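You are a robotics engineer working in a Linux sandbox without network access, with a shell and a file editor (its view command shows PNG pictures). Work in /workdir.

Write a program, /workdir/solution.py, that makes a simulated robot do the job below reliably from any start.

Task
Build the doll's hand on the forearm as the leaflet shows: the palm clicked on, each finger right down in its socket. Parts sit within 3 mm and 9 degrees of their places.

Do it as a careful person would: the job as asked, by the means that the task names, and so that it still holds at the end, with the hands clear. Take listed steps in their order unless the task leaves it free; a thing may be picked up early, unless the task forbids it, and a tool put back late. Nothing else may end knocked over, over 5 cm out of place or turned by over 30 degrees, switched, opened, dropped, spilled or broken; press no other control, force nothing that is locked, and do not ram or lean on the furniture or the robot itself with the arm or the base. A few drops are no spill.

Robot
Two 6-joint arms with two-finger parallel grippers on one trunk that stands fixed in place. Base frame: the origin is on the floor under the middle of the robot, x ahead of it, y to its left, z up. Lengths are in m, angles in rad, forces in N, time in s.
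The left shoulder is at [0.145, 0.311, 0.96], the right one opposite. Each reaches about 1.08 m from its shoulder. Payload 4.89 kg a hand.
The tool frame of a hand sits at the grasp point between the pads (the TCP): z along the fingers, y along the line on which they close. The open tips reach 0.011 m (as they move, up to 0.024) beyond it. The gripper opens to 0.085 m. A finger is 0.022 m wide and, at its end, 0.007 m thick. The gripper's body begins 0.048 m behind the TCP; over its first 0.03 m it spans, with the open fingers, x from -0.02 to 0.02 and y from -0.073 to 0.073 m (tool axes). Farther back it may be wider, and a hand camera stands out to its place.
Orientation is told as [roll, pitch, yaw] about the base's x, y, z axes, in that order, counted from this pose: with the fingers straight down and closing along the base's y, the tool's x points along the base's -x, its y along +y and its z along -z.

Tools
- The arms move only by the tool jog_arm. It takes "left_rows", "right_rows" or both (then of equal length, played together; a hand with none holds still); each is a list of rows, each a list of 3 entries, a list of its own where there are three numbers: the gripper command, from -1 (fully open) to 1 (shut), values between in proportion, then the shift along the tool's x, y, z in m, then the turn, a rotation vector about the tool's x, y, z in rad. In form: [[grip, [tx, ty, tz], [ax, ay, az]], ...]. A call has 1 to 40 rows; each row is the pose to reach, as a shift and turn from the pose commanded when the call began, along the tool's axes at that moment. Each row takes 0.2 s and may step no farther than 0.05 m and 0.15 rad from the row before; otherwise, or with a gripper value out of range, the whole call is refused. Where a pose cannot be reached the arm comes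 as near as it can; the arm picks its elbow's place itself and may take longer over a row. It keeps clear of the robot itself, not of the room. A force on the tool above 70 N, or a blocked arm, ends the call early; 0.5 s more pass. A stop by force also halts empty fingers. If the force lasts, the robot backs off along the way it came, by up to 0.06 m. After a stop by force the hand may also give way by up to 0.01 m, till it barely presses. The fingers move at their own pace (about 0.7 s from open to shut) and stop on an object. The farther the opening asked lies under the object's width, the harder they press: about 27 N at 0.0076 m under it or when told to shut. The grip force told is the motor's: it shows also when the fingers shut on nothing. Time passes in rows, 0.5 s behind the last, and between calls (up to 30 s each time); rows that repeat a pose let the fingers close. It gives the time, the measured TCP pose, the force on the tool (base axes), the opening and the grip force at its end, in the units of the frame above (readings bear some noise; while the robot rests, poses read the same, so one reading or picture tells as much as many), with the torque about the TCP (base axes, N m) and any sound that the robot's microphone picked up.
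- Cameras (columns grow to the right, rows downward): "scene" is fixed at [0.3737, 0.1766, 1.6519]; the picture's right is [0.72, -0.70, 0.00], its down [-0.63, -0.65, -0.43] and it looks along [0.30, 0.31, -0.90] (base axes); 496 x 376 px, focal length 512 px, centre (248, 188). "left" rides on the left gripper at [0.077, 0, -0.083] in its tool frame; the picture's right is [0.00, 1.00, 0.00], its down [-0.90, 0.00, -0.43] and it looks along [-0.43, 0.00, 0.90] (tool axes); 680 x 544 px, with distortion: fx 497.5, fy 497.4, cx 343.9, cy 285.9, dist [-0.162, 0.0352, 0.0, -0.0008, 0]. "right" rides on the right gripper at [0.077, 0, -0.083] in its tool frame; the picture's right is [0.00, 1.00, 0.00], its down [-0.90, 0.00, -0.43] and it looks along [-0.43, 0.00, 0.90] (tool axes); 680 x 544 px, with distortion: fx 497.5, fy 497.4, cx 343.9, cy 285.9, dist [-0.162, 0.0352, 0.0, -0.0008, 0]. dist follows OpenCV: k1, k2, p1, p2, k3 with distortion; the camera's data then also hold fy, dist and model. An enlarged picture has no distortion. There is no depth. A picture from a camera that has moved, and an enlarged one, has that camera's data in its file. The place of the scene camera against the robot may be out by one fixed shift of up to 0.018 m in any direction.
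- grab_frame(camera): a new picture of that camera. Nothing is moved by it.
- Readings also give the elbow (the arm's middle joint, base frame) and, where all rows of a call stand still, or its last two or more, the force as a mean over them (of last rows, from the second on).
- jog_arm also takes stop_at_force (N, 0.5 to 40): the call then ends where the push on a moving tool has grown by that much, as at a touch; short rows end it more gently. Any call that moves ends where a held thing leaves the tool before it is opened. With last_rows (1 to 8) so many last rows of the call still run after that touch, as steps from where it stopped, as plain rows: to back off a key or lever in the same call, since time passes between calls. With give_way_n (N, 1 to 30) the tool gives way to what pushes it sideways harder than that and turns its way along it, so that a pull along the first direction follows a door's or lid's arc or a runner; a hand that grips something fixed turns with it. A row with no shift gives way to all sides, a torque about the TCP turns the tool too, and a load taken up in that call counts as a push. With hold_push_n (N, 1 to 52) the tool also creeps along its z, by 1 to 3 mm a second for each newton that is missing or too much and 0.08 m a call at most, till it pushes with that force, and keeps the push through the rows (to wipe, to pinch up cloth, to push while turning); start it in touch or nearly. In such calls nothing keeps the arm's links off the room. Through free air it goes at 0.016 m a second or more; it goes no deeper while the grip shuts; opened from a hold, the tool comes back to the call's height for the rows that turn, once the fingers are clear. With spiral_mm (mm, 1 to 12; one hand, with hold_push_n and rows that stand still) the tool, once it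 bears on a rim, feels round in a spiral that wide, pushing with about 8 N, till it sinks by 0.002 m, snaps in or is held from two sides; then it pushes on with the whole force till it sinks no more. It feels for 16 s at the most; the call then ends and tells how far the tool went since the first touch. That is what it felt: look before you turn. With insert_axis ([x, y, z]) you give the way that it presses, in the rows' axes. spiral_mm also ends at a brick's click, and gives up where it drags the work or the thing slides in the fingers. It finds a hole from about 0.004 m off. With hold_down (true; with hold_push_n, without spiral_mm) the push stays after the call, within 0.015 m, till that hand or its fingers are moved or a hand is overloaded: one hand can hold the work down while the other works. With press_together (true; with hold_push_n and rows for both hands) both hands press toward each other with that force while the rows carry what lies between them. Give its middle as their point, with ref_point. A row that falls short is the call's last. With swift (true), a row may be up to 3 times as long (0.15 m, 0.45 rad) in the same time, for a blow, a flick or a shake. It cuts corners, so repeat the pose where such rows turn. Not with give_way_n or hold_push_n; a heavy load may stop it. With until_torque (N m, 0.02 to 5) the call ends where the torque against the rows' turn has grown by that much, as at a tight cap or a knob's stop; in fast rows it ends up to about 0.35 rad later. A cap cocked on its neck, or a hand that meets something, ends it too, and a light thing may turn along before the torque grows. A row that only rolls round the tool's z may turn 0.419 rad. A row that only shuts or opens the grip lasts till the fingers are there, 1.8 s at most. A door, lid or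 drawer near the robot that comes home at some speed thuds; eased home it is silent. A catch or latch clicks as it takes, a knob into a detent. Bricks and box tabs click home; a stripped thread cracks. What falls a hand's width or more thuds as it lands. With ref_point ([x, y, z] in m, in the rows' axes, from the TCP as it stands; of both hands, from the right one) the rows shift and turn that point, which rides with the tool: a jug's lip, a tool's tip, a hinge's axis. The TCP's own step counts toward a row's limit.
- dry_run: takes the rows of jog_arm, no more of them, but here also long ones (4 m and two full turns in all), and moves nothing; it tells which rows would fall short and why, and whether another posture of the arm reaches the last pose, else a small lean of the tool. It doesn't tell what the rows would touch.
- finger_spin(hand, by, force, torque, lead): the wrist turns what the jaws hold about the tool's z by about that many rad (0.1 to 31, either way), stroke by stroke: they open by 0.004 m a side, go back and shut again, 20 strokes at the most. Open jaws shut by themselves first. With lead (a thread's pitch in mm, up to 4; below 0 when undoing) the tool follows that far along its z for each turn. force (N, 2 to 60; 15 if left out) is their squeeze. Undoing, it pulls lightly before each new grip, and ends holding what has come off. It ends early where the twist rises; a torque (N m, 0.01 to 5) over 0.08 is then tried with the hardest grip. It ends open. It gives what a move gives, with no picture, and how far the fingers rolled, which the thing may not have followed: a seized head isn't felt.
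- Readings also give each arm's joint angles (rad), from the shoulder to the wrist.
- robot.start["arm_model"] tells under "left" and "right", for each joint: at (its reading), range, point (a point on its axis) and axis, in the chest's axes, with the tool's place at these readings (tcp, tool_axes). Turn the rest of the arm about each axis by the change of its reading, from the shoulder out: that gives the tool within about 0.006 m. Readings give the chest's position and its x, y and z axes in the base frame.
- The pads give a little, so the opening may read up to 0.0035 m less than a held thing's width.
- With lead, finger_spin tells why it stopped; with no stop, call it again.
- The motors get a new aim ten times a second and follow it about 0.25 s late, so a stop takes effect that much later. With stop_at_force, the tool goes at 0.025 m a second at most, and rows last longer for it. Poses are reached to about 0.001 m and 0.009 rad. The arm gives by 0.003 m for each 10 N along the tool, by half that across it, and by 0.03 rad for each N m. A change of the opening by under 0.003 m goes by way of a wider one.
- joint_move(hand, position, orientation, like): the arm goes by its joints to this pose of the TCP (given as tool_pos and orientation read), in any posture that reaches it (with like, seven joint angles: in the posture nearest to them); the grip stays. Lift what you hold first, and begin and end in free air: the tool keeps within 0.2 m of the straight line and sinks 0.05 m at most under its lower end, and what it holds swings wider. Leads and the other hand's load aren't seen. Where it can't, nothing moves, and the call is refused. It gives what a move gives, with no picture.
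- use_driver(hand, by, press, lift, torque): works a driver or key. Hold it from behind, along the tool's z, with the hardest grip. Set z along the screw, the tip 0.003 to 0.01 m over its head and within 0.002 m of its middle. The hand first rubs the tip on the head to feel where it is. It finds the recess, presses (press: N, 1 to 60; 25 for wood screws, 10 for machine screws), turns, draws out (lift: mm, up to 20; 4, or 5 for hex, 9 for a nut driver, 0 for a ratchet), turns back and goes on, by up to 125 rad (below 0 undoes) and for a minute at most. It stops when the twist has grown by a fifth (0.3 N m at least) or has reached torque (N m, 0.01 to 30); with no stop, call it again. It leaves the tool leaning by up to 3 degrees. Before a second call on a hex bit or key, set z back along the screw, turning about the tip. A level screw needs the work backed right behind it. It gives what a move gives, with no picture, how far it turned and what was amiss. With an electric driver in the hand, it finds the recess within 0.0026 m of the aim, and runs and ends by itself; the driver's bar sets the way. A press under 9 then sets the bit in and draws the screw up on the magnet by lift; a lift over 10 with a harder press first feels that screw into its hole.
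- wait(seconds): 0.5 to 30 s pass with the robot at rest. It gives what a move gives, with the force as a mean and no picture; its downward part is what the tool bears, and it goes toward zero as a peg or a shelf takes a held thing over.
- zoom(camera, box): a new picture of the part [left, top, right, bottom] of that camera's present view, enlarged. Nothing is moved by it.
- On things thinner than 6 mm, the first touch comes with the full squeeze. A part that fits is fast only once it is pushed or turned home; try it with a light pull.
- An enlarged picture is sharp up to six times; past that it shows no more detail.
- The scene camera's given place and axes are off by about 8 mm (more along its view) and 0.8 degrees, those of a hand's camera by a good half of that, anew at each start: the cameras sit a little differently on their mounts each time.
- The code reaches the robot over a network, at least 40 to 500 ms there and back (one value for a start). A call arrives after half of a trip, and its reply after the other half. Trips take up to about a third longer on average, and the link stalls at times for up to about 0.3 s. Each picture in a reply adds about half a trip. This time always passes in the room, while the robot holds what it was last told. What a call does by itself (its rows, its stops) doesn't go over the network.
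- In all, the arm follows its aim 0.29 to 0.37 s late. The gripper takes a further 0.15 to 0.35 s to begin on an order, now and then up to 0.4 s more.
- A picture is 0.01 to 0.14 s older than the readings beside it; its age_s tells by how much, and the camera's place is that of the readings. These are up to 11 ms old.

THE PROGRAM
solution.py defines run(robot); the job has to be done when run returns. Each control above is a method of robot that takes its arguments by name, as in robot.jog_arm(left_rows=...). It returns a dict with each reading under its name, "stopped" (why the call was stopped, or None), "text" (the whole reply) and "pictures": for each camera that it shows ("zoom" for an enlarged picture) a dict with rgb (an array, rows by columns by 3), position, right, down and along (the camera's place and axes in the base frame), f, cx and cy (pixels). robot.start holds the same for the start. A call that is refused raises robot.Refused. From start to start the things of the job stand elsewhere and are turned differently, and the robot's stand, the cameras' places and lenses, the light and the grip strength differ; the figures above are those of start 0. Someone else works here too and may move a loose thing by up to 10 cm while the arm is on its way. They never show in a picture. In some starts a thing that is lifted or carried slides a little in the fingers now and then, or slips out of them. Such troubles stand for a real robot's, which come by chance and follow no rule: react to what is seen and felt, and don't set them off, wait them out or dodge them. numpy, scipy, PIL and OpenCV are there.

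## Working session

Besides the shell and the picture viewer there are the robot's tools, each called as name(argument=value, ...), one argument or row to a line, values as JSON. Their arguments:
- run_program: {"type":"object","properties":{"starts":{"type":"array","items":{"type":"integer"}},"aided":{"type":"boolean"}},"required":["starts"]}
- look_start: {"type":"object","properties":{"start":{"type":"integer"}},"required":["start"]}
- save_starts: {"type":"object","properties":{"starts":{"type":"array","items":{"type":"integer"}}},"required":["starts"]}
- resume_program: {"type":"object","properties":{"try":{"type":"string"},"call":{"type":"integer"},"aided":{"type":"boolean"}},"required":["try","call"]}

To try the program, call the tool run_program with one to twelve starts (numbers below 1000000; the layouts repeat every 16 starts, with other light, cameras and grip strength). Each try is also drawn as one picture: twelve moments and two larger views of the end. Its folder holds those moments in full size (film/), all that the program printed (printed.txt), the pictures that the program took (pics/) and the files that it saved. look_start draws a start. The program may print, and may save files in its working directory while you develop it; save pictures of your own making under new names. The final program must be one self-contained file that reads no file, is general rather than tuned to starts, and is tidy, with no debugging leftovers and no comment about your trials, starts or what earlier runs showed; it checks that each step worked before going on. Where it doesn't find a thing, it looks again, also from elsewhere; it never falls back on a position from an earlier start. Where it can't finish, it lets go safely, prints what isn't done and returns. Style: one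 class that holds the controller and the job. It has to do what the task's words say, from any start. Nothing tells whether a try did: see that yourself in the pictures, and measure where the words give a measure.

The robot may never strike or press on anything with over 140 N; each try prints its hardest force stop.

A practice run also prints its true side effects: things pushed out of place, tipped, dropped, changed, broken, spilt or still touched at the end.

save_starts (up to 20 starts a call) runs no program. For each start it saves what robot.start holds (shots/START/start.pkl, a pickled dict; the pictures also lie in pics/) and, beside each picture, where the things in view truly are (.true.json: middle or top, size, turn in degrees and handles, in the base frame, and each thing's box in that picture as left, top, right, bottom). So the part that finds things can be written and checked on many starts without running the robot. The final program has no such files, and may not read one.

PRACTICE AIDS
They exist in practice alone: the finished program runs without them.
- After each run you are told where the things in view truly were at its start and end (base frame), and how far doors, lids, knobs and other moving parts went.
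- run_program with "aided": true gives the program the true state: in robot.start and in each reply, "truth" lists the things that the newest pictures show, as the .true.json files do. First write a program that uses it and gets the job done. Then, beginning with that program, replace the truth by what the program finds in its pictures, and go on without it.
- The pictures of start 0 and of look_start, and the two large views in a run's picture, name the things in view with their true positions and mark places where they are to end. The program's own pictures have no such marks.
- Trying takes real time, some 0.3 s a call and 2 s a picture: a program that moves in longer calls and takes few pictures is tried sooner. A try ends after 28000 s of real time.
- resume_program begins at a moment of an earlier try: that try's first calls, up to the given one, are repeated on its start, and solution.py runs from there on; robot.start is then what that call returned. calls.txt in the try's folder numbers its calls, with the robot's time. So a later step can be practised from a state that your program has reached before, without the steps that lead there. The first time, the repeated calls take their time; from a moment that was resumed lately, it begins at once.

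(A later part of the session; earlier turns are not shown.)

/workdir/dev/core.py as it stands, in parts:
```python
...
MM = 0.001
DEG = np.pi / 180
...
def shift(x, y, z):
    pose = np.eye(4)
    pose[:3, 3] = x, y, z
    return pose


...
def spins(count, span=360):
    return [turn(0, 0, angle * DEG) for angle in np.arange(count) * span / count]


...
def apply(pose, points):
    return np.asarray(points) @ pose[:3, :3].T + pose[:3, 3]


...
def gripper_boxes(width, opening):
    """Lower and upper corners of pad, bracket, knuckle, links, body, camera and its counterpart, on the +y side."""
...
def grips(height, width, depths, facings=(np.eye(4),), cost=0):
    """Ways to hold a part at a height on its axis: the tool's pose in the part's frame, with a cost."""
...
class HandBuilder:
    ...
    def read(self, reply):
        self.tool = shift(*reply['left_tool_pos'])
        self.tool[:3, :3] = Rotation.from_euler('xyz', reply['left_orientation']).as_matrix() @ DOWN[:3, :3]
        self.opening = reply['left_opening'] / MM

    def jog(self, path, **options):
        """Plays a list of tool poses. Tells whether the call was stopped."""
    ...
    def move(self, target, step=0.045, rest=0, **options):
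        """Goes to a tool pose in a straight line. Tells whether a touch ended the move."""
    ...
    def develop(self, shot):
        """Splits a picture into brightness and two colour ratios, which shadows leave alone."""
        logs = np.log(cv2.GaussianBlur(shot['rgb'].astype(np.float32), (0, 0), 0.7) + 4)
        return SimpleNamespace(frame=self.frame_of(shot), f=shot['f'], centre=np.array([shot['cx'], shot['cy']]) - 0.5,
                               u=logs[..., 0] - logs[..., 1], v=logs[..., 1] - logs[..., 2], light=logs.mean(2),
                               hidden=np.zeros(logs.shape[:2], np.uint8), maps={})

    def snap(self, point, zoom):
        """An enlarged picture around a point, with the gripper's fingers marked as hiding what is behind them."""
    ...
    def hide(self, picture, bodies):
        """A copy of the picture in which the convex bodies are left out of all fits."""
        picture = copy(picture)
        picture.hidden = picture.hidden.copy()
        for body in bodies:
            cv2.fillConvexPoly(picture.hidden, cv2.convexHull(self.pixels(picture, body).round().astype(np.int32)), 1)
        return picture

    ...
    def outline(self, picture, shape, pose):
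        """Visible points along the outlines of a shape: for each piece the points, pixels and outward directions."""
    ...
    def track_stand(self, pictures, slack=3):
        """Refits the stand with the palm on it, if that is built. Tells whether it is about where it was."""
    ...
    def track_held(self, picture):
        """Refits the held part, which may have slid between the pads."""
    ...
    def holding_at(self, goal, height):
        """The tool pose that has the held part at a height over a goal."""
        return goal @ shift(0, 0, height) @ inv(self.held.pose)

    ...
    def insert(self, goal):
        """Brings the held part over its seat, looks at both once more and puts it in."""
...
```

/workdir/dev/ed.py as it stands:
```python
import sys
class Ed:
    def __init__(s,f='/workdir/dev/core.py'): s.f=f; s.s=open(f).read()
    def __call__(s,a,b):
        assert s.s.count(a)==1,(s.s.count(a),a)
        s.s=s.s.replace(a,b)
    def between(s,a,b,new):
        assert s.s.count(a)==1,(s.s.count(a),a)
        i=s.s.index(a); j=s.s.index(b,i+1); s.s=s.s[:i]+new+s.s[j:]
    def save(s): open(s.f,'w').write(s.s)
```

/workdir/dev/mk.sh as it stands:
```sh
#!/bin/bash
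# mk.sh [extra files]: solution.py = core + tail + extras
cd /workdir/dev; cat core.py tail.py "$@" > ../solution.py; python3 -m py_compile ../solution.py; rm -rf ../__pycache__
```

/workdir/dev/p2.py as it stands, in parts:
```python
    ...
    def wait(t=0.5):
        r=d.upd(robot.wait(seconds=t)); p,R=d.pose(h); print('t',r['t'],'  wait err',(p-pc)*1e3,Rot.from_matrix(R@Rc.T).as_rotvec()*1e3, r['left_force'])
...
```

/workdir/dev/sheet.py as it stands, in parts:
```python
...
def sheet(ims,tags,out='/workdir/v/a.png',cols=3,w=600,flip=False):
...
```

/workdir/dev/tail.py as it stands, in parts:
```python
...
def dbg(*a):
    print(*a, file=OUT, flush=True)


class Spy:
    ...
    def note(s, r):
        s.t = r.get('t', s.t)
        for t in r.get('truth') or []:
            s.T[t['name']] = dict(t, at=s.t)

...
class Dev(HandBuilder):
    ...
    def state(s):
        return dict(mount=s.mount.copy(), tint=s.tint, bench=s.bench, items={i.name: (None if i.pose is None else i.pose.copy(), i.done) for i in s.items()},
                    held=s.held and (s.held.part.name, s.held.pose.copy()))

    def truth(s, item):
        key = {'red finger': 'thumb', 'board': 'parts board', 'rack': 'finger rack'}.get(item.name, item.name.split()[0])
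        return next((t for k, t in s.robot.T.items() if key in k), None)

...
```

```bash
cd /workdir/dev; cat > k.py <<'EOF'
import sys,time,json,glob,re,pickle; sys.path.insert(0,'/workdir/dev')
from core import *
from sheet import sheet
np.set_printoptions(suppress=True,precision=2,linewidth=170)
class Fake:
    class Refused(Exception): pass
    def __init__(s,k=0): s.start=pickle.load(open(f'/workdir/shots/{k}/start.pkl','rb'))
_L={}
def load(n):
    if n not in _L:
        d=sorted(glob.glob(f'/workdir/runs/{n}') or glob.glob(f'/workdir/runs/{n}*'))[0]
        _L[n]=pickle.load(open(d+'/log.pkl','rb'))
        for e in _L[n]: e['dir']=d
    return _L[n]
def rgb(e):
    p=e['pic']
    if 'png' in p: return cv2.imdecode(p['png'],1)
    if 'rgb' in p: return p['rgb']
    f=glob.glob(e['dir']+'/pics/%03d_zoom.png'%e['n'])
    return (cv2.imread(f[0]) if f else cv2.imdecode(p['jpg'],1))[...,::-1].copy()
def items(B): return (B.stand,B.board,B.rack,*B.parts)
def named(B,name): return next(i for i in items(B) if i.name.startswith(name))
def restore(e,when='before',cls=None):
    B=(cls or HandBuilder)(Fake()); S=e.get(when,e['before']); B.mount,B.tint,B.bench=S['mount'],S['tint'],S['bench']; B.tool=B.aim=e['tool']; B.opening=e['op']*1e3
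    for i in items(B):
        if i.name in S['items']: i.pose,i.done=S['items'][i.name]
    if S['held']: B.held=SimpleNamespace(part=named(B,S['held'][0]),pose=S['held'][1])
    return B
def pic(B,e):
    d=dict(e['pic']); d['rgb']=rgb(e); p=B.develop(d); p.rgb=d['rgb']; op=e['op']*1e3
    return B.hide(p,[apply(e['tool']@side,list(product(*box.T))) for box in gripper_boxes(op,op)[:3] for side in spins(2)])
def tr(T,item):
    key={'red finger':'thumb','board':'parts board','rack':'finger rack'}.get(item.name,item.name.split()[0])
    return next((t for k,t in T.items() if key in k),None)
def err(T,item,pose):
    t=tr(T,item)
    if pose is None: return 'None'
    if t is None: return '%s'%(pose[:3,3]*1e3)
    c=apply(pose,[0.0037*(item.name=='palm'),0,t['size'][2]/2])
    return '%s tilt %.0f/%d yaw %.0f/%d'%(((c-t['centre'])*1e3).round(1),np.arccos(np.clip(pose[2,2],-1,1))/DEG,t['tilt'],np.arctan2(pose[1,0],pose[0,0])/DEG,t['yaw'])
def draw(B,p,things,gain=1.3):
    im=np.clip(p.rgb*gain,0,255).astype(np.uint8).copy(); im[p.hidden>0,2]=160
    for shape,pose in things:
        if pose is None: continue
        for c,P,px,n in B.outline(p,shape,pose):
            for q in px: cv2.circle(im,(int(q[0]*16),int(q[1]*16)),20,(0,255,0) if c not in('green','teal') else (255,0,255),-1,cv2.LINE_AA,4)
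    return im
def overlay(e,when='after'):
    B=restore(e,when); p=pic(B,e)
    th=[(i.shape,B.tool@B.held.pose if B.held and B.held.part is i else i.pose) for i in items(B)]
    return draw(B,p,th)
if __name__=='__main__':   # k.py run:idx,idx-idx run:regex ... [cols w]
    S=[]; num=[int(a) for a in sys.argv[1:] if a.isdigit()]
    for a in sys.argv[1:]:
        if ':' not in a: continue
        n,q=a.split(':'); L=load(n)
        if q[0].isdigit():
            for r in q.split(','):
                r=[int(x) for x in r.split('-')]; S+=[(n,i,L[i]) for i in range(r[0],r[-1]+1)]
        else: S+=[(n,i,e) for i,e in enumerate(L) if re.search(q,e['part']+' '+e['tag'])]
    raw='raw' in sys.argv
    sheet([np.clip(rgb(e)*1.3,0,255).astype(np.uint8) if raw else overlay(e) for _,_,e in S[:24]],[f"{n}:{i} {e['part']} {e['tag'].split('/')[-1]}" for n,i,e in S],cols=num[0] if num else 3,w=num[1] if len(num)>1 else 560,flip=True)
EOF
python3 k.py 014_start0:8-11,13,14,19-22 014_start1:26-27 4 480
```

```text
(no output)
```

View /workdir/v/a.png

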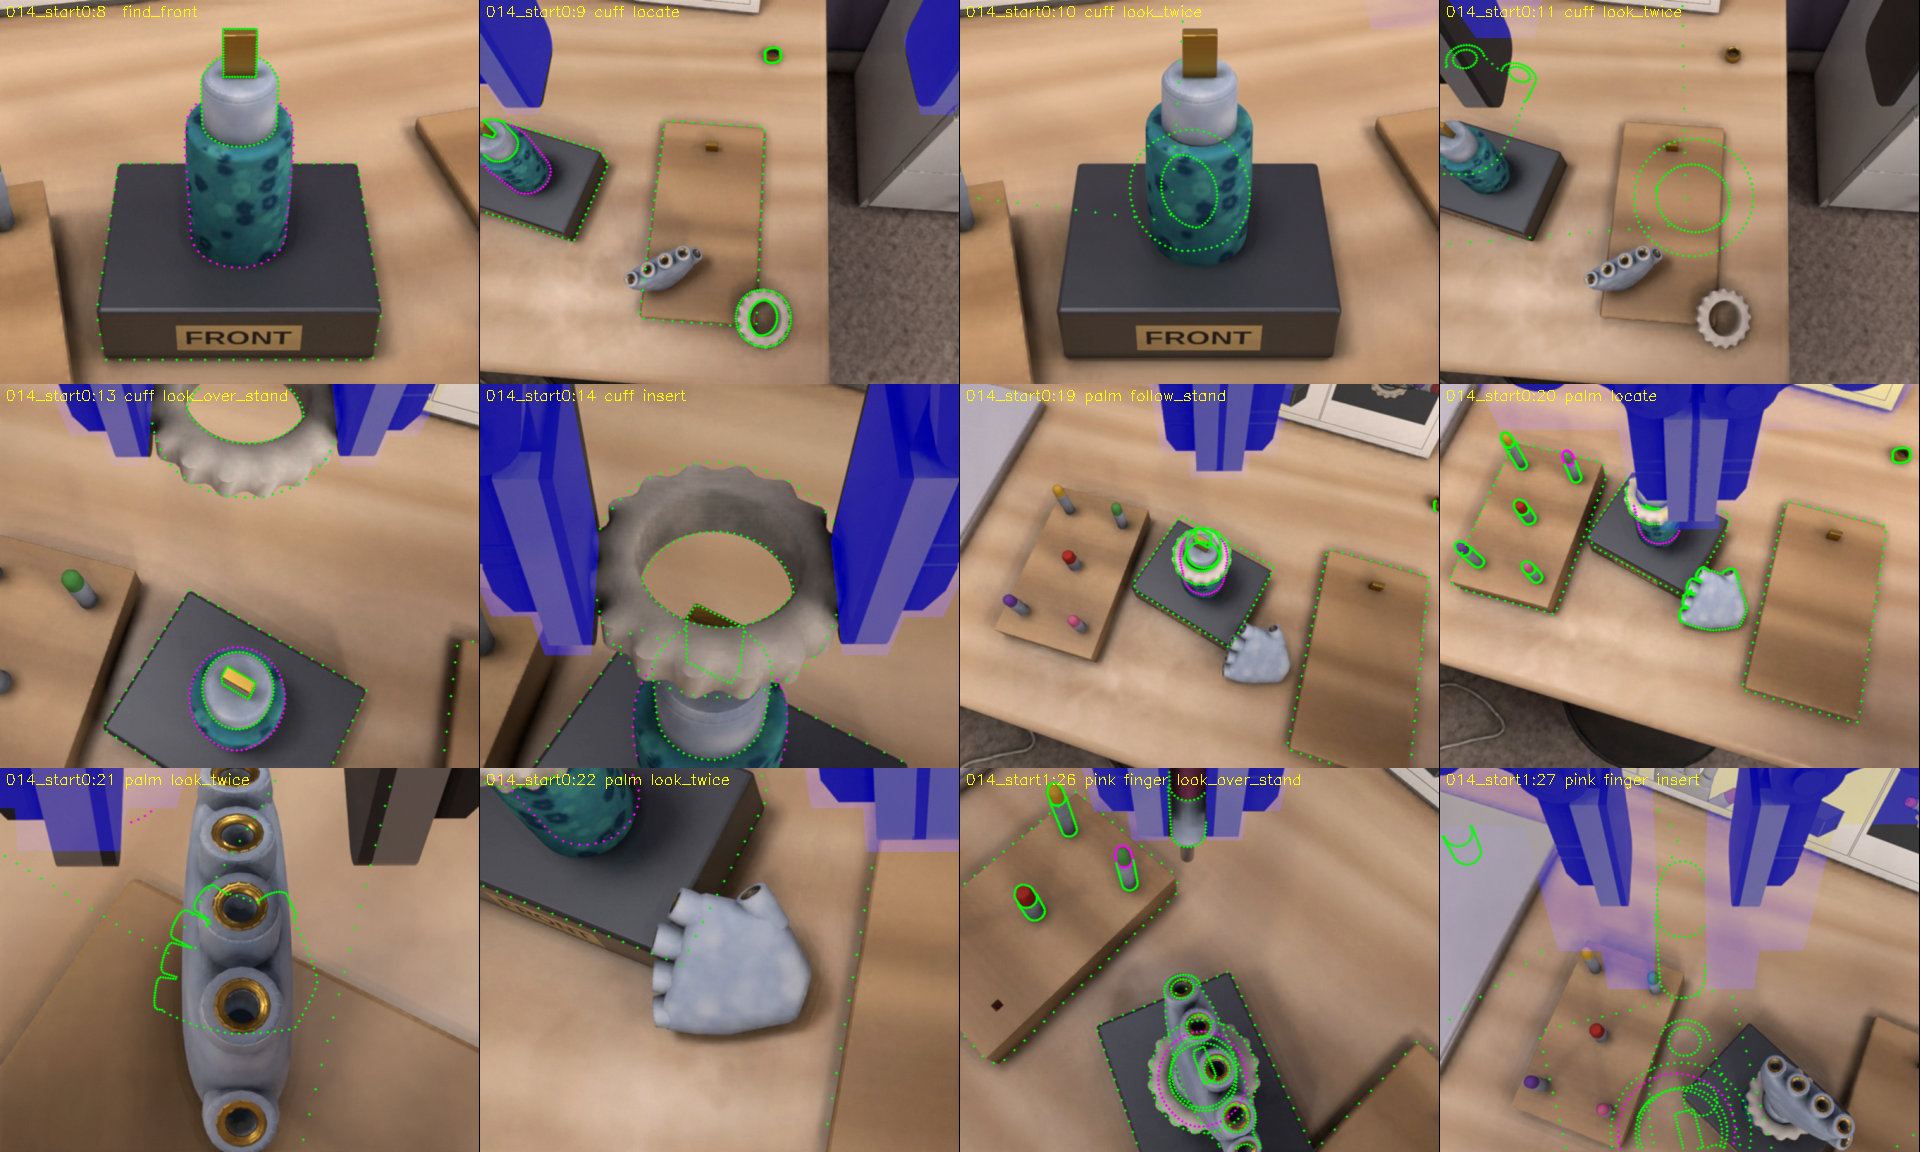

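```bash
cd /workdir; python3 - <<'EOF'
import sys; sys.path.insert(0,'dev')
from ed import Ed
e=Ed('/workdir/dev/k.py')
e("""        for e in _L[n]: e['dir']=d
""","""        fs=sorted(glob.glob(d+'/pics/*_zoom.png'),key=lambda f:int(f.split('/')[-1].split('_')[0])); zs=[e for e in _L[n] if e['pic']['f']>0 and not e['tag'].endswith('find_stand')]
        if len(fs)==len(zs):
            for e,f in zip(zs,fs): e['file']=f
""")
e("""    f=glob.glob(e['dir']+'/pics/%03d_zoom.png'%e['n'])
    return (cv2.imread(f[0]) if f else""","""    return (cv2.imread(e['file']) if 'file' in e else""")
e.save()
EOF
ls runs/014_start1/pics/*zoom.png | wc -l; for s in 0 1 11; do grep -A8 'grasp .*op 16' runs/014_start$s/dbg.txt | cut -c1-200; done; grep -h 'HELD palm' runs/01[123]*/dbg.txt | cut -c1-120; grep -A8 'HELD palm lifted' runs/012_start27/dbg.txt | cut -c1-150
```

```text
31
  grasp [0.1s] op 16.4 [-0.4  0.7 -0.5] tilt 0 yaw -69 (true 0 -69 age 0)
    #67 t=145 build/lift/move x7 at [598.  288.4 803.6] rpy [  0.   0. 111.] err [-0.7 -0.3  0.6] [ 1. -2.  4.] F [-0.5, -0.8, -0.6] op 0.0164   
    #68 t=146 build/insert/look_over_stand/fly/move x4 at [600.2 290.  910.1] rpy [  0.   0. 111.] err [-1.2 -2.8  2. ] [ 1. -1.  1.] F [0.0, -0.2, -0.7] op 0.0164   
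    #69 t=149 build/insert/look_over_stand/fly/move x14 at [654.1 363.2 920.4] rpy [ 0.  1. 89.] err [71.8 21.7  9.8] [  -2.  -12. -305.] F [-0.6, -1.1, 0.0] op 0.0  stopped in row 9 (left hand): the 
       TEXT t: 148.9 |  [-0.136, 0.346, 0.0, 1.751, 2.087, 1.56, 1.414]
  SETBACK the palm slipped out
    #70 t=153 follow_stand/fly/move x16 at [ 641.4  372.1 1023. ] rpy [0. 0. 8.] err [ 1.2 -0.6 -0.8] [-1.  5.  4.] F [-0.8, 0.4, 0.9] op 0.0   
    #71 t=153 PIC[19] recover/follow_stand
  track_stand [0.1s] True q 0.36 [ 4.  -1.2  1.1] tilt 0 yaw -112 (true 0 -113 age 0)
  grasp [0.1s] op 16.4 [0.1 0.2 0. ] tilt 0 yaw 159 (true 0 159 age 0)
    #68 t=155 build/lift/move x7 at [667.1 168.3 796.5] rpy [  0.  -0. -21.] err [0.5 0.1 0.7] [ 0. -2. -2.] F [-0.2, -0.2, 0.6] op 0.0164   
    #69 t=157 build/insert/look_over_stand/fly/move x4 at [667.3 169.3 913. ] rpy [  0.  -0. -21.] err [ 0.5  1.1 -0.2] [ 0. -1. -3.] F [0.2, -0.3, 0.3] op 0.0164   
    #70 t=161 build/insert/look_over_stand/fly/move x16 at [645.1 370.5 927.5] rpy [ 0.  1. 61.] err [ 0.3 -0.8  0.5] [-1. -4.  2.] F [0.0, -1.0, -0.1] op 0.016   
    #71 t=161 PIC[19] build/build/insert/look_over_stand
  track_held [0.1s] q [0.91, 0.91, 0.91] in hand [ 1.8 -0.6 52. ] moved [-0.  -0.6  5.2] [ 0.   2.3 -0.1] vs truth [ 0.  -0.2 -1.3] tilt 3 yaw -119 (true 2 -120 age 0)
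  track_stand [0.0s] True q 0.97 [0.4 0.2 0.8] tilt 0 yaw -123 (true 0 -123 age 0)
    #72 t=164 build/insert/fly/move x4 at [621.4 336.2 934.6] rpy [ 0. -2. 57.] err [-1.1 -0.  -0.5] [0. 1. 1.] F [-0.4, 0.0, -0.8] op 0.016   
    #73 t=166 build/insert/move x6 at [621.7 336.4 897.8] rpy [ 0. -2. 57.] err [-1.5 -0.2 -0.7] [0. 1. 1.] F [0.6, 0.3, 0.0] op 0.016   
  grasp [0.1s] op 16.4 [ 0.3 -0.3  0.1] tilt 0 yaw 49 (true 0 49 age 0)
    #65 t=128 build/lift/move x7 at [783.5 -23.1 796.9] rpy [  -0.    0. -131.] err [ 0.1 -0.5 -0.3] [2. 0. 1.] F [-0.2, 0.0, 0.2] op 0.0164   
    #66 t=130 build/insert/look_over_stand/fly/move x4 at [782.8 -24.4 911.5] rpy [  -0.    0. -131.] err [-1.4 -0.   0.2] [1. 0. 1.] F [0.7, 0.9, -0.6] op 0.0164   
    #67 t=136 build/insert/look_over_stand/fly/move x28 at [866.4 220.3 928. ] rpy [-0.  1. 19.] err [-0.7  0.3  0.1] [ 2. -2.  7.] F [-0.6, -0.6, 0.7] op 0.0159   
    #68 t=136 PIC[19] build/build/insert/look_over_stand
  track_held [0.1s] q [0.93, 0.93, 0.93] in hand [ 1.3 -0.6 50.6] moved [ 0.5 -0.6  3.8] [-0.   0.9 -0.3] vs truth [-0.3 -1.  -0.5] tilt 2 yaw -161 (true 2 -161 age 0)
  track_stand [0.0s] True q 0.92 [-0.1 -0.1  0.9] tilt 0 yaw -162 (true 0 -162 age 0)
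    #69 t=138 build/insert/fly/move x4 at [825.  205.2 932.5] rpy [ 0. -1. 17.] err [ 0.6 -1.2  0.3] [-1. -1.  2.] F [0.0, 1.0, -0.8] op 0.0159   
    #70 t=140 build/insert/move x6 at [825.4 206.5 897.3] rpy [ 0. -1. 17.] err [-0.2 -0.1 -1.5] [-1. -1.  2.] F [-0.6, 0.5, 0.2] op 0.0159   
   HELD palm held [-3.8  0.  21.6] tilt 0 yaw 3.0 z [0.73, 0.778] op 0.0166
   HELD palm lifted [-4.1  0.  21.9] tilt 0 yaw 3.0 z [0.79, 0.838] op 0.0166
   HELD palm stand [-4.  -0.2 21.3] tilt 8 yaw -100.0 z [0.897, 0.953] op 0.0166
   HELD palm hover [-3.9 -0.3 20.8] tilt 0 yaw -100.0 z [0.841, 0.89] op 0.0166
   HELD palm in [-3.7  0.5 21.5] tilt 0 yaw -100.0 z [0.822, 0.87] op 0.0166
   HELD palm held [ 3.6 -0.2 22.3] tilt 2 yaw -68.0 z [0.738, 0.787] op 0.0166
   HELD palm lifted [ 2.7  0.1 22. ] tilt 2 yaw -68.0 z [0.801, 0.849] op 0.0166
   HELD palm stand [ 3.6 -0.1 22.3] tilt 8 yaw -113.0 z [0.944, 1.0] op 0.0166
   HELD palm hover [ 3.  -0.  22.1] tilt 2 yaw -113.0 z [0.842, 0.89] op 0.0166
   HELD palm held [-4.4  0.2 23.7] tilt 2 yaw -99.0 z [0.738, 0.787] op 0.016
   HELD palm lifted [-4.3 -0.1 23.9] tilt 2 yaw -99.0 z [0.798, 0.847] op 0.016
   HELD palm stand [-4.8  0.1 23.6] tilt 9 yaw -78.0 z [0.943, 0.999] op 0.016
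   HELD palm hover [-4.7  0.4 22.8] tilt 2 yaw -78.0 z [0.84, 0.889] op 0.016
   HELD palm held [ 4.  -0.1 21.8] tilt 0 yaw -99.0 z [0.738, 0.786] op 0.0162
   HELD palm lifted [ 4.3  0.2 21.3] tilt 0 yaw -99.0 z [0.8, 0.848] op 0.0162
   HELD palm stand [ 4.4  0.2 21.7] tilt 8 yaw -98.0 z [0.947, 1.003] op 0.0162
   HELD palm hover [ 4.3 -0.1 21.9] tilt 0 yaw -98.0 z [0.841, 0.889] op 0.0162
   HELD palm held [ 5.5  0.3 21.2] tilt 0 yaw 50.0 z [0.73, 0.779] op 0.0168
   HELD palm lifted [ 5.2  0.6 20.7] tilt 0 yaw 49.0 z [0.791, 0.84] op 0.0168
   HELD palm stand [  30.4 -237.1  265.7] tilt 93 yaw -163.0 z [0.728, 0.748] op 0.0
   HELD palm held [ 4.3 -0.2 22.6] tilt 2 yaw -73.0 z [0.738, 0.787] op 0.0164
   HELD palm lifted [ 3.6  0.4 22.1] tilt 2 yaw -73.0 z [0.798, 0.847] op 0.0164
   HELD palm stand [ 3.6  0.2 21.8] tilt 9 yaw -175.0 z [0.945, 1.001] op 0.0164
   HELD palm hover [ 3.7 -0.3 22. ] tilt 2 yaw -175.0 z [0.841, 0.89] op 0.0164
   HELD palm held [ 1.9 -0.1 22.5] tilt 1 yaw 155.0 z [0.73, 0.778] op 0.0163
   HELD palm lifted [ 1.8 -0.2 22. ] tilt 1 yaw 155.0 z [0.791, 0.839] op 0.0163
   HELD palm stand [ 1.7  0.3 23.6] tilt 8 yaw -107.0 z [0.944, 0.999] op 0.0159
   HELD palm hover [ 1.3  0.1 24.4] tilt 1 yaw -107.0 z [0.839, 0.887] op 0.0159
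   HELD palm lifted [ 3.3  0.3 21.8] tilt 0 yaw 155.0 z [0.791, 0.839] op 0.0164
   HELD palm after [ 4.3 -0.2 26.4] tilt 1 yaw -107.0 z [0.835, 0.884] op 0.0159
   HELD palm after [ 3.9 -0.4 25.9] tilt 0 yaw -107.0 z [0.836, 0.884] op 0.0159
   HELD palm after [ 3.5  0.2 26.3] tilt 1 yaw -107.0 z [0.836, 0.884] op 0.0159
   HELD palm after [ 3.2 -0.1 26.4] tilt 1 yaw -107.0 z [0.836, 0.884] op 0.0159
   HELD palm after [ 4.1  0.2 26.4] tilt 1 yaw -107.0 z [0.836, 0.884] op 0.0159
   HELD palm after [ 3.7  0.3 26.1] tilt 1 yaw -107.0 z [0.837, 0.885] op 0.0159
   HELD palm after [ 3.8 -0.6 25.8] tilt 0 yaw -107.0 z [0.835, 0.884] op 0.0159
   HELD palm after [ 4.2  0.1 26.1] tilt 1 yaw -107.0 z [0.836, 0.884] op 0.0159
   HELD palm lifted [ 3.3  0.2 21.4] tilt 2 yaw -99.0 z [0.8, 0.848] op 0.0164
   HELD palm after [ 3.6  0.6 21.9] tilt 2 yaw -98.0 z [0.84, 0.889] op 0.0164
   HELD palm after [ 3.3 -0.3 21.7] tilt 1 yaw -98.0 z [0.84, 0.888] op 0.0164
   HELD palm after [ 3.5 -0.  21.2] tilt 1 yaw -98.0 z [0.84, 0.888] op 0.0164
   HELD palm after [ 3.8 -0.2 21.9] tilt 1 yaw -98.0 z [0.839, 0.888] op 0.0164
   HELD palm after [ 4.2 -0.4 21.4] tilt 1 yaw -98.0 z [0.839, 0.888] op 0.0164
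   HELD palm after [ 3.8  0.2 25. ] tilt 2 yaw -98.0 z [0.836, 0.886] op 0.016
   HELD palm after [ 4.2  0.3 24.7] tilt 2 yaw -98.0 z [0.836, 0.886] op 0.016
   HELD palm after [ 3.1 -0.1 24.8] tilt 2 yaw -98.0 z [0.836, 0.886] op 0.016
   HELD palm lifted [ 5.2  0.6 20.7] tilt 0 yaw 49.0 z [0.791, 0.84] op 0.0168
  jog t=78.2 5 err [ 0.2 -0.8 -0. ] [ 0. -2.  0.] F [1.1, 0.1, -0.6] op 0.0165  
  jog t=82.5 20 err [-10.  -38.5   2.7] [-22. -13. 431.] F [0.2, 0.0, 0.2] op 0.0 stopped in row 18 (left hand): the held thing left the tool; the com
    TEXT t: 82.5 | left_tool_pos: [0.8018, 0.1023, 0.9915] | left_orientation: [-0.072, 0.037, -0.82] | left_force: [0.2, 0.0, 0.2] | left_moment: [0.
  jog t=86.3 15 err [-0.2 -0.2 -0.3] [ 4. -0.  6.] F [-1.2, -0.2, 0.0] op 0.0  
   HELD palm stand [  30.4 -237.1  265.7] tilt 93 yaw -163.0 z [0.728, 0.748] op 0.0
   LOST palm
===== pink
  jog t=88.2 1 err [-0.2 -0.1 -0.1] [ 3. -0.  5.] F [-0.5, -0.1, -0.1] op 0.025  
```

```bash
cd /workdir/dev; python3 k.py 014_start1:15,20,21,27,28 014_start11:24,25,27,28 014_start0:10,11,21 4 480
```

```text
(no output)
```

View /workdir/v/a.png

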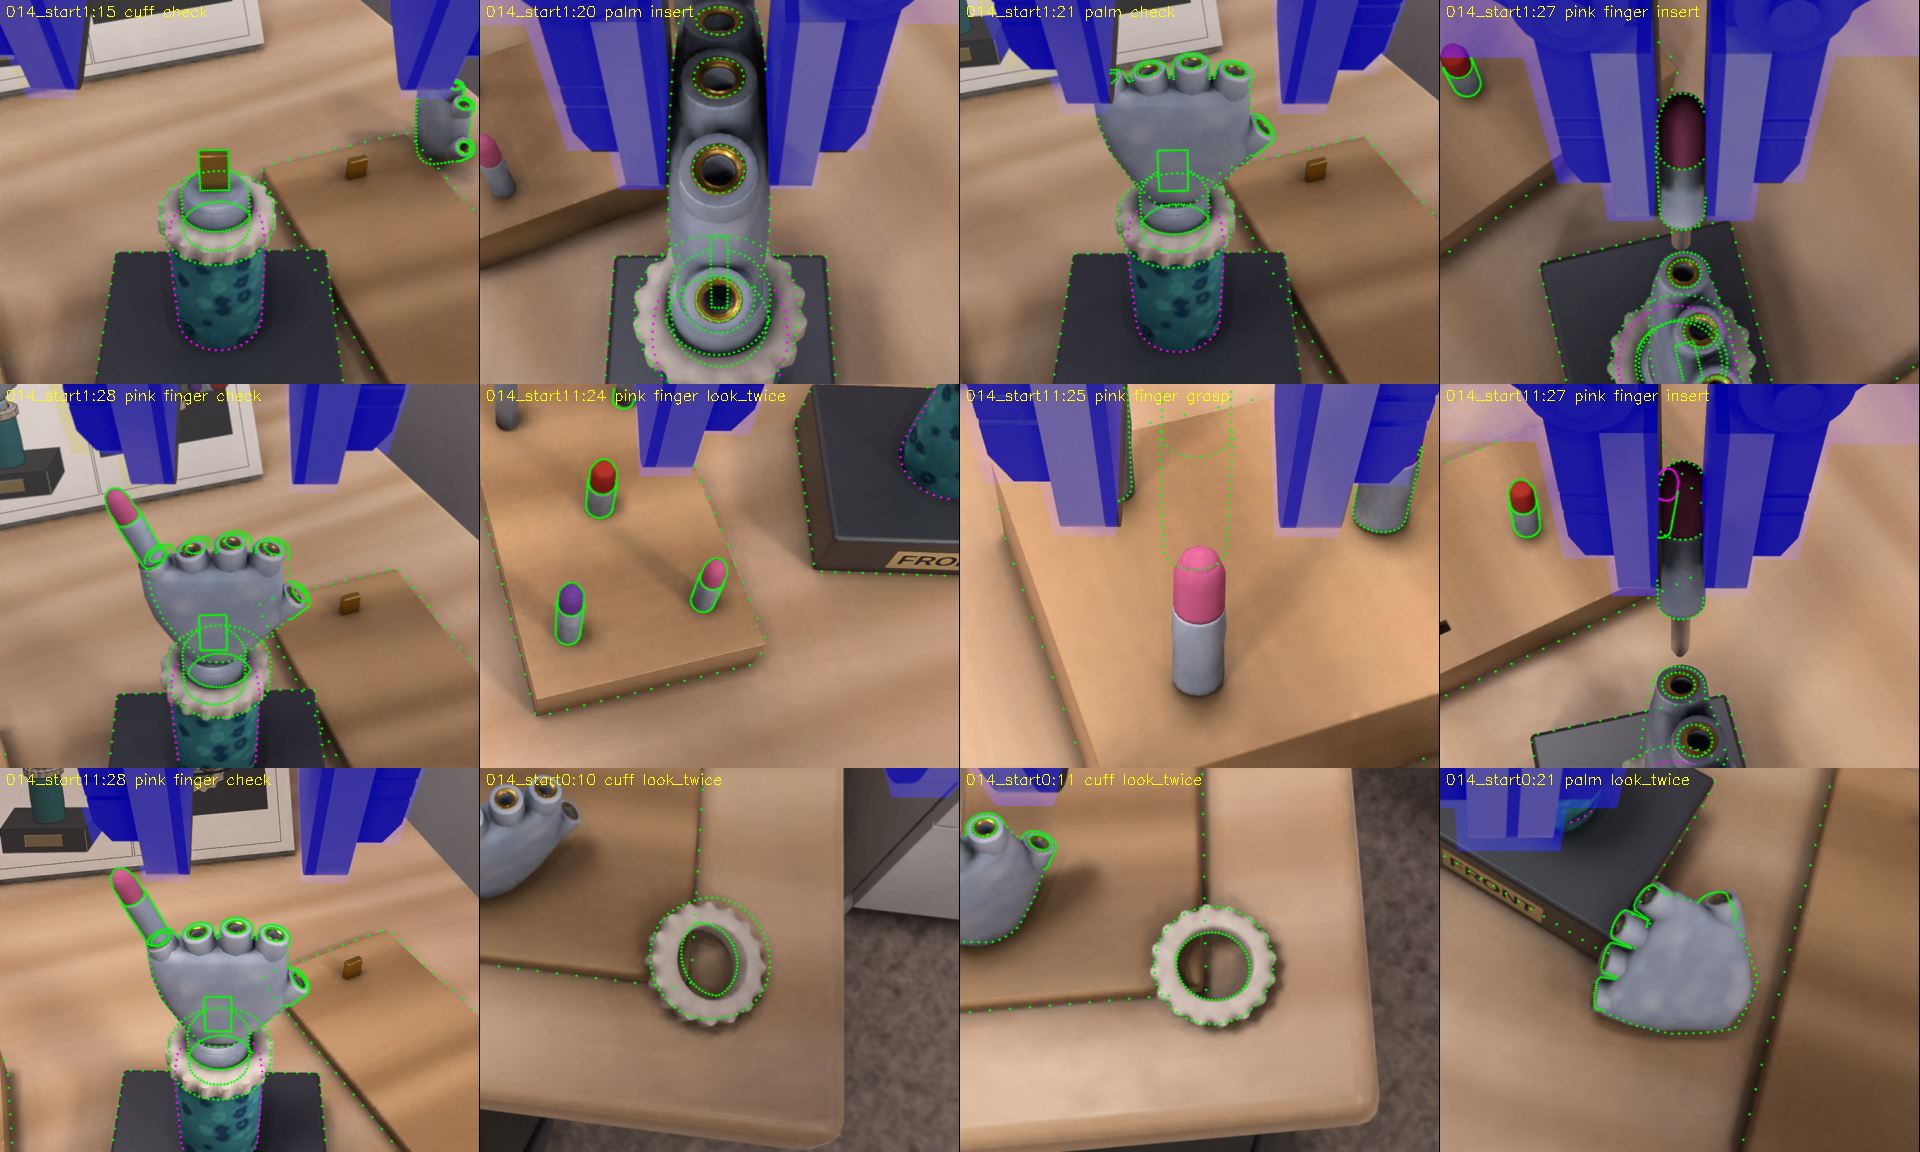

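```bash
cd /workdir/dev; sed -n '104,113p' ../runs/014_start1/calls.txt; python3 - <<'EOF'
from ed import Ed
e=Ed('/workdir/dev/tail.py')
e("held=s.held and (s.held.part.name, s.held.pose.copy()))","""held=s.held and (s.held.part.name, s.held.pose.copy(), s.held.grip, s.held.taken), grip=s.grip, aim=s.aim.copy(), last_seen=dict(s.last_seen))

    def restore(s, S, reply):
        s.read(reply)
        s.mount, s.tint, s.bench, s.aim, s.grip, s.last_seen = S['mount'], S['tint'], S['bench'], s.tool, S.get('grip', 1), S.get('last_seen', {})
        for i in s.items():
            i.pose, i.done = S['items'][i.name]
        if S['held']:
            part = next(p for p in s.parts if p.name == S['held'][0])
            s.held = SimpleNamespace(part=part, pose=S['held'][1], grip=S['held'][2] if len(S['held']) > 2 else part.grips[0], taken=S['held'][3] if len(S['held']) > 2 else part.pose)
        s.park_right_arm = s.get_bearings = lambda: None""")
e("""    B = spy.B = Dev(spy)
    try:
        B.run()
""","""    if RESUME:
        spy.start, S, spy.n = pickle.loads(base64.b64decode(RESUME))
        spy.start['pictures']['left']['rgb'] = np.zeros((544, 680, 3), np.uint8)
    B = spy.B = Dev(spy)
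    try:
        if RESUME:
            B.restore(S, robot.start if 'left_tool_pos' in robot.start else robot.wait(seconds=0.5))
        MAIN(B)
""")
e("MAXCALLS = 900\n","MAXCALLS = 900\nRESUME = None\nMAIN = lambda B: B.run()\n")
e("import sys, time,","import base64, sys, time,")
e("        print(traceback.format_exc()[-900:])","        print(traceback.format_exc()[-200:])")
e("""    pickle.dump(spy.log, open('log.pkl', 'wb'))""","""    pickle.dump(spy.log, open('log.pkl', 'wb'))
    start = {k: v for k, v in spy.start.items() if k not in ('pictures', 'truth')}
    start['pictures'] = {'left': {k: v for k, v in spy.start['pictures']['left'].items() if k != 'rgb'}}
    pickle.dump((start, spy.states), open('states.pkl', 'wb'))""")
e("        s.note(robot.start)\n","        s.note(robot.start)\n        s.states = {}\n")
e("""                raise RuntimeError('call budget')
""","""                raise RuntimeError('call budget')
            s.states[s.n] = s.B.state()
""")
e.save()
EOF
cat > res.py <<'EOF'
# res.py run call [pic index] -> x_res.py
import sys,os,base64
from k import *
run,call=sys.argv[1],int(sys.argv[2]); d='/workdir/runs/'+run
if os.path.exists(d+'/states.pkl'):
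    start,states=pickle.load(open(d+'/states.pkl','rb')); S=states[call]
else:
    s0=Fake(int(run.split('start')[1])%16).start
    start={k:v for k,v in s0.items() if k not in('pictures','truth')}; start['pictures']={'left':{k:v for k,v in s0['pictures']['left'].items() if k!='rgb'}}
    S=load(run)[int(sys.argv[3])]['after']
open('x_res.py','w').write('RESUME = %r\n'%base64.b64encode(pickle.dumps((start,S,call))).decode())
print({k:v[1] for k,v in S['items'].items()},S['held'] and S['held'][0])
EOF
python3 res.py 014_start1 109 27
cat > x_ins.py <<'EOF'
def MAIN(B):
    part = B.held.part
    B.held.grip = SimpleNamespace(pose=inv(B.held.pose), width=7.7, opening=18)
    goals = [part.seat @ s for s in spins(360)]
    goal = min(goals, key=lambda g: norm(B.stand.pose @ g - B.tool @ B.held.pose))
    def where(tag):
        dbg('   >>>', tag, (inv(B.stand.pose @ goal) @ B.tool @ B.held.pose)[:3, 3] * 1e3)
    for mode in ('give', 'push', 'plain'):
        for off in ((0, 0), (0.9, 0), (0, 0.9), (-0.9, 0), (0, -0.9)):
            dbg('=====', mode, off)
            B.move(B.holding_at(B.stand.pose @ goal, part.entry + 5 * MM), 0.005, rest=2)
            p = B.snap(apply(B.tool @ B.held.pose, part.middle / 2), 2.2)
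            B.track_held(p); B.track_stand([p], 1.5)
            g = B.stand.pose @ goal @ shift(off[0] * MM, off[1] * MM, 0)
            B.move(B.holding_at(g, part.entry + 2 * MM), 0.005, rest=2)
            axis = (-B.held.pose[:3, 2]).tolist()
            if mode == 'give':
                B.move(B.holding_at(g, -2.5 * MM), 0.002, stop_at_force=6, give_way_n=1.5)
            elif mode == 'push':
                B.jog([B.aim] * 10, hold_push_n=5, give_way_n=1.5)
            else:
                B.move(B.holding_at(g, -2.5 * MM), 0.002, stop_at_force=6)
            where(mode)
            r = B.robot.wait(seconds=0.5); dbg('      force', B.tool[:3, :3].T @ r['left_force'])
            B.aim = B.tool
            B.move(B.aim @ shift(0, 0, -0.016), 0.002)
EOF
./mk.sh x_res.py x_ins.py
```

```text
104 228.2 s zoom
105 231.0 s jog_arm
106 233.3 s jog_arm
107 233.7 s zoom
108 235.7 s jog_arm
109 237.2 s jog_arm
110 238.7 s jog_arm
111 240.9 s jog_arm
112 260.2 s jog_arm
113 263.3 s jog_arm
{'stand': False, 'board': False, 'rack': False, 'cuff': np.True_, 'palm': np.True_, 'pink finger': False, 'red finger': False, 'green finger': False, 'yellow finger': False, 'purple finger': False, 'ring': False} pink finger
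```

resume_program(
  try="runs/014_start1",
  call=109,
  aided=true,
)

```text
start 1: the program ran to its end; ended at 412 s after 90 calls; force stops 0; side effects: hd little is still touched; picture: runs/015_start1/film.png
truly, at the start (base frame, m): forearm stand middle [0.621, 0.335, 0.783], turned -123.0 degrees; lace cuff middle [0.611, 0.238, 0.743], turned -104.0 degrees; purple-tipped finger middle [0.605, 0.487, 0.761], turned -99.0 degrees; pink-tipped finger middle [0.598, 0.439, 0.758], turned -99.0 degrees; red-tipped thumb middle [0.646, 0.456, 0.757], turned -99.0 degrees; yellow-tipped finger middle [0.694, 0.473, 0.764], turned -99.0 degrees; green-tipped finger middle [0.687, 0.425, 0.762], turned -99.0 degrees; gold ring middle [0.538, 0.167, 0.734], turned -43.0 degrees; doll palm middle [0.664, 0.17, 0.754], turned 159.0 degrees; finger rack middle [0.646, 0.456, 0.74], turned -99.0 degrees; small parts board middle [0.614, 0.237, 0.74], turned -104.0 degrees
truly, at the end (base frame, m): forearm stand middle [0.621, 0.335, 0.783], turned -123.0 degrees; lace cuff middle [0.62, 0.335, 0.809], turned -94.0 degrees; purple-tipped finger middle [0.605, 0.486, 0.761], turned -99.0 degrees; pink-tipped finger middle [0.635, 0.357, 0.887], turned -64.0 degrees; red-tipped thumb middle [0.646, 0.456, 0.757], turned -99.0 degrees; yellow-tipped finger middle [0.694, 0.473, 0.764], turned -99.0 degrees; green-tipped finger middle [0.687, 0.425, 0.762], turned -99.0 degrees; gold ring middle [0.538, 0.167, 0.734], turned -43.0 degrees; doll palm middle [0.619, 0.332, 0.846], turned -123.0 degrees; finger rack middle [0.646, 0.456, 0.74], turned -99.0 degrees; small parts board middle [0.614, 0.237, 0.74], turned -104.0 degrees;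 hand leaflet middle [0.95, 0.364, 0.863], turned -105.0 degrees; closed laptop middle [0.726, 0.711, 0.738], turned -9.0 degrees
calls 199 pictures 15 t 412 cpu 3
```

```bash
cd /workdir; grep -E '=====|>>>|force|track|TEXT|give_way|hold_push' runs/015_start1/dbg.txt | sed -E 's/at \[[^]]*\] rpy \[[^]]*\]//; s/in hand \[[^]]*\]//; s/vs truth.*//; s/tilt 0 yaw.*//' | cut -c1-210
```

```text
===== give (0, 0)
  track_held [0.1s] q [0.76, 0.76, 0.25]  moved [-0.  -0.3  0.1] [-0.1 -0.3  0. ] 
  track_stand [0.0s] True q 0.88 [0.  0.  0.8] 
    #113 t=240 move x12  err [-0.2  0.2 -1.2] [ 4. -1. -0.] F [2.7, 0.5, 0.4] op 0.0082 {'stop_at_force': 6, 'give_way_n': 1.5}  
   >>> give [ 0.3  0.  -1.3]
      force [-1.2 -2.  -1.6]
===== give (0.9, 0)
  track_held [0.1s] q [0.76, 0.75, 0.76]  moved [-0.1 -0.3  0.6] [ 0.  -0.3  0. ] 
  track_stand [0.0s] True q 0.87 [ 0.1 -0.2  0.8] 
    #119 t=252 move x12  err [-0.1  0.2 -0.7] [-4.  2. -3.] F [-1.2, -0.4, 2.0] op 0.0082 {'stop_at_force': 6, 'give_way_n': 1.5}  
   >>> give [ 0.9  0.5 -1.8]
      force [ 0.6  0.3 -1.6]
===== give (0, 0.9)
  track_held [0.1s] q [0.75, 0.76, 0.3]  moved [-0.1 -0.   0.5] [ 0.1 -0.4  0. ] 
  track_stand [0.1s] True q 0.86 [-0.2  0.   0.8] 
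    #125 t=265 move x12  err [-0.5 -0.5 -0.9] [ 3. -0. -1.] F [0.7, 1.1, 3.3] op 0.0082 {'stop_at_force': 6, 'give_way_n': 1.5}  
   >>> give [ 0.5  0.3 -1.6]
      force [-0.2 -0.1 -3.1]
===== give (-0.9, 0)
  track_held [0.1s] q [0.76, 0.76, 0.41]  moved [-0.1 -0.1  0.5] [-0.  -0.5  0. ] 
  track_stand [0.1s] True q 0.89 [-0.2  0.1  0.8] 
    #131 t=276 move x12  err [ -0.3   0.5 -12.8] [ 1. -2. -2.] F [0.7, 0.4, -1.0] op 0.0082 {'stop_at_force': 6, 'give_way_n': 1.5} stopped in row 6 (left hand): the force on the tool changed by as much as was 
   >>> give [-0.4  0.5 10.2]
      force [-0.5 -0.2 -0.6]
===== give (0, -0.9)
  track_held [0.1s] q [0.77, 0.77, 0.77]  moved [-0.2 -0.2  0.6] [-0.1 -0.3  0. ] 
  track_stand [0.0s] True q 0.90 [-0.2 -0.1  0.8] 
    #137 t=288 move x12  err [  0.8  -0.3 -14. ] [ 3. -1. -2.] F [0.5, -0.5, 1.3] op 0.0082 {'stop_at_force': 6, 'give_way_n': 1.5} stopped in row 7 (left hand): the force on the tool changed by as much as was 
   >>> give [-0.8 -1.3 11.5]
      force [ 0.1  0.1 -0.5]
===== push (0, 0)
  track_held [0.1s] q [0.76, 0.77, 0.28]  moved [-0.3 -0.1  0.4] [-0.1 -0.3  0. ] 
  track_stand [0.1s] True q 0.87 [-0.1  0.1  0.8] 
    #143 t=300  x10  err [-0.5 -0.  13.5] [-1. -0. -1.] F [-0.1, 1.3, 1.0] op 0.0082 {'hold_push_n': 5, 'give_way_n': 1.5}  
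       TEXT t: 299.9 |  [-0.243, 0.421, 0.0, 1.667, 1.815, 1.318, 0.456]
   >>> push [ 0.7 -0.   1.4]
      force [0. 1. 0.]
===== push (0.9, 0)
  track_held [0.0s] q [0.76, 0.76, 0.76]  moved [-0.3 -0.2  0.8] [-0.2 -0.3  0. ] 
  track_stand [0.1s] True q 0.88 [-0.1  0.1  0.8] 
    #149 t=312  x10  err [-0.  -0.4 16.7] [-1. -1. -1.] F [-0.8, 0.0, 0.7] op 0.0082 {'hold_push_n': 5, 'give_way_n': 1.5}  
       TEXT t: 311.9 |  [-0.243, 0.424, 0.0, 1.67, 1.822, 1.316, 0.456]
   >>> push [ 1.  -0.6 -1.7]
      force [ 0.6  0.8 -0.6]
===== push (0, 0.9)
  track_held [0.1s] q [0.8, 0.81, 0.27]  moved [-0.4 -0.3  0.4] [-0.2 -0.3  0. ] 
  track_stand [0.0s] True q 0.89 [0.1 0.1 0.8] 
    #155 t=324  x10  err [-0.6 -0.2 11.6] [-1. -1. -1.] F [-0.3, -0.2, 0.3] op 0.0074 {'hold_push_n': 5, 'give_way_n': 1.5}  
       TEXT t: 323.9 |  [-0.246, 0.419, 0.0, 1.663, 1.81, 1.316, 0.452]
   >>> push [0.7 0.7 3.5]
      force [ 0.2 -1.1 -0.4]
===== push (-0.9, 0)
  track_held [0.0s] q [0.82, 0.82, 0.76]  moved [-0.5 -0.3  0.8] [-0.2 -0.1  0. ] 
  track_stand [0.0s] True q 0.87 [0.1 0.1 0.8] 
    #161 t=336  x10  err [-1.  -0.1  5.8] [-1. -1. -1.] F [2.0, 1.5, 2.8] op 0.0074 {'hold_push_n': 5, 'give_way_n': 1.5}  
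       TEXT t: 335.8 |  [-0.246, 0.412, 0.0, 1.656, 1.799, 1.319, 0.454]
   >>> push [-0.1 -0.1  9.1]
      force [-1.   0.1 -3. ]
===== push (0, -0.9)
  track_held [0.1s] q [0.81, 0.81, 0.26]  moved [-0.5 -0.2  0.7] [-0.3 -0.2  0. ] 
  track_stand [0.1s] True q 0.90 [0.1 0.1 0.8] 
    #167 t=348  x10  err [0.1 0.4 4.6] [-2. -1. -1.] F [0.8, 3.0, 3.9] op 0.0074 {'hold_push_n': 5, 'give_way_n': 1.5}  
       TEXT t: 348.0 |  [-0.244, 0.412, 0.0, 1.653, 1.796, 1.318, 0.454]
   >>> push [-0.1 -0.6 10.1]
      force [-0.8  1.4 -5.3]
===== plain (0, 0)
  track_held [0.1s] q [0.79, 0.78, 0.75]  moved [-0.5 -0.3  0.9] [-0.3 -0.3  0. ] 
  track_stand [0.1s] True q 0.90 [-0.1 -0.1  0.8] 
    #173 t=359 move x12  err [ -0.2  -0.7 -12.1] [ 6. -3.  2.] F [0.1, 0.2, 0.0] op 0.0074 {'stop_at_force': 6} stopped in row 7 (left hand): the force on the tool changed by as much as was asked; the commanded
   >>> plain [ 0.4 -0.9  9.6]
      force [ 0.3  0.  -0.5]
===== plain (0.9, 0)
  track_held [0.0s] q [0.77, 0.76, 0.28]  moved [-0.6 -0.5  0.9] [-0.3 -0.2  0. ] 
  track_stand [0.0s] True q 0.89 [ 0.2 -0.1  0.8] 
    #179 t=372 move x12  err [ 0.4 -0.4 -1.4] [-5. -2. -0.] F [1.7, 4.4, 0.9] op 0.0074 {'stop_at_force': 6}  
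   >>> plain [ 0.6 -0.2 -1.1]
      force [-3.   1.6 -2.6]
===== plain (0, 0.9)
  track_held [0.1s] q [0.77, 0.77, 0.76]  moved [-0.6 -0.4  1.2] [-0.3 -0.3  0. ] 
  track_stand [0.1s] True q 0.89 [-0.2 -0.2  0.8] 
    #185 t=383 move x12  err [-0.9 -0.5 -9.7] [ 1. -1. -0.] F [2.2, -0.3, -0.5] op 0.0074 {'stop_at_force': 6} stopped in row 8 (left hand): the force on the tool changed by as much as was asked; the commanded 
   >>> plain [0.9 0.5 7.2]
      force [-1.2 -1.6  0.8]
===== plain (-0.9, 0)
  track_held [0.1s] q [0.81, 0.81, 0.25]  moved [-0.6 -0.1  1. ] [-0.2 -0.4  0. ] 
  track_stand [0.1s] True q 0.87 [-0.1 -0.1  0.8] 
    #191 t=395 move x12  err [  0.6  -0.  -13.2] [ 3. -2. -2.] F [0.8, 0.5, 1.2] op 0.0074 {'stop_at_force': 6} stopped in row 7 (left hand): the force on the tool changed by as much as was asked; the commanded
   >>> plain [-1.3 -0.1 10.7]
      force [-1.   0.5 -0.2]
===== plain (0, -0.9)
  track_held [0.1s] q [0.82, 0.82, 0.81]  moved [-0.7 -0.2  1.1] [-0.2 -0.3  0. ] 
  track_stand [0.1s] True q 0.90 [-0.1 -0.2  0.8] 
    #197 t=407 move x12  err [-0.8  0.6 -0.2] [ 1. -1. -1.] F [0.8, 2.0, 0.9] op 0.0074 {'stop_at_force': 6}  
   >>> plain [ 0.9 -0.3 -2.3]
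      force [-2.4  1.  -1.3]
```

```bash
cd /workdir/dev; cat > x_ins.py <<'EOF'
def MAIN(B):
    part = B.held.part
    B.held.grip = SimpleNamespace(pose=inv(B.held.pose), width=7.7, opening=18)
    goals = [part.seat @ s for s in spins(360)]
    goal = min(goals, key=lambda g: norm(B.stand.pose @ g - B.tool @ B.held.pose))
    def where(tag):
        dbg('   >>>', tag, (inv(B.stand.pose @ goal) @ B.tool @ B.held.pose)[:3, 3] * 1e3)
    for mode in ('give', 'push', 'plain'):
        for off in ((0, 0), (1.1, 0), (0, 1.1), (-1.1, 0), (0, -1.1), (-1, -1)):
            dbg('=====', mode, off)
            B.move(B.holding_at(B.stand.pose @ goal, part.entry + 5 * MM), 0.005, rest=2)
            p = B.snap(apply(B.tool @ B.held.pose, part.middle / 2), 2.2)
            B.track_held(p); B.track_stand([p], 1.5)
            g = B.stand.pose @ goal @ shift(off[0] * MM, off[1] * MM, 0)
            B.move(B.holding_at(g, part.entry + 2 * MM), 0.005, rest=2)
            axis = (-B.held.pose[:3, 2]).tolist()
            if mode == 'give':
                B.move(B.holding_at(g, -6 * MM), 0.0015, stop_at_force=12, give_way_n=1.5)
            elif mode == 'push':
                B.jog([B.aim] * 25, hold_push_n=9, give_way_n=1.5)
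            else:
                B.move(B.holding_at(g, -6 * MM), 0.0015, stop_at_force=12)
            where(mode)
            r = B.robot.wait(seconds=0.5); dbg('      force', B.tool[:3, :3].T @ r['left_force'])
            B.aim = B.tool
            B.move(B.aim @ shift(0, 0, -0.016), 0.002)
EOF
./mk.sh x_res.py x_ins.py
cat > ins.sh <<'EOF'
grep -E '=====|>>>|force|track_held|track_stand|give_way|hold_push' /workdir/runs/$1*/dbg.txt | sed -E 's/at \[[^]]*\] rpy \[[^]]*\]//; s/in hand \[[^]]*\]//; s/vs truth.*//; s/\[0\..s\]//; s/stopped in row ([0-9]+).*/STOP/; s/\{.*\}//; s/track_//; s/#[0-9]+ t=[0-9]+//; s/age.*//' | tr -s ' ' | tr '\n' ' ' | sed 's/=====/\n/g' | cut -c1-330; echo
EOF
chmod +x ins.sh
```

```text
(no output)
```

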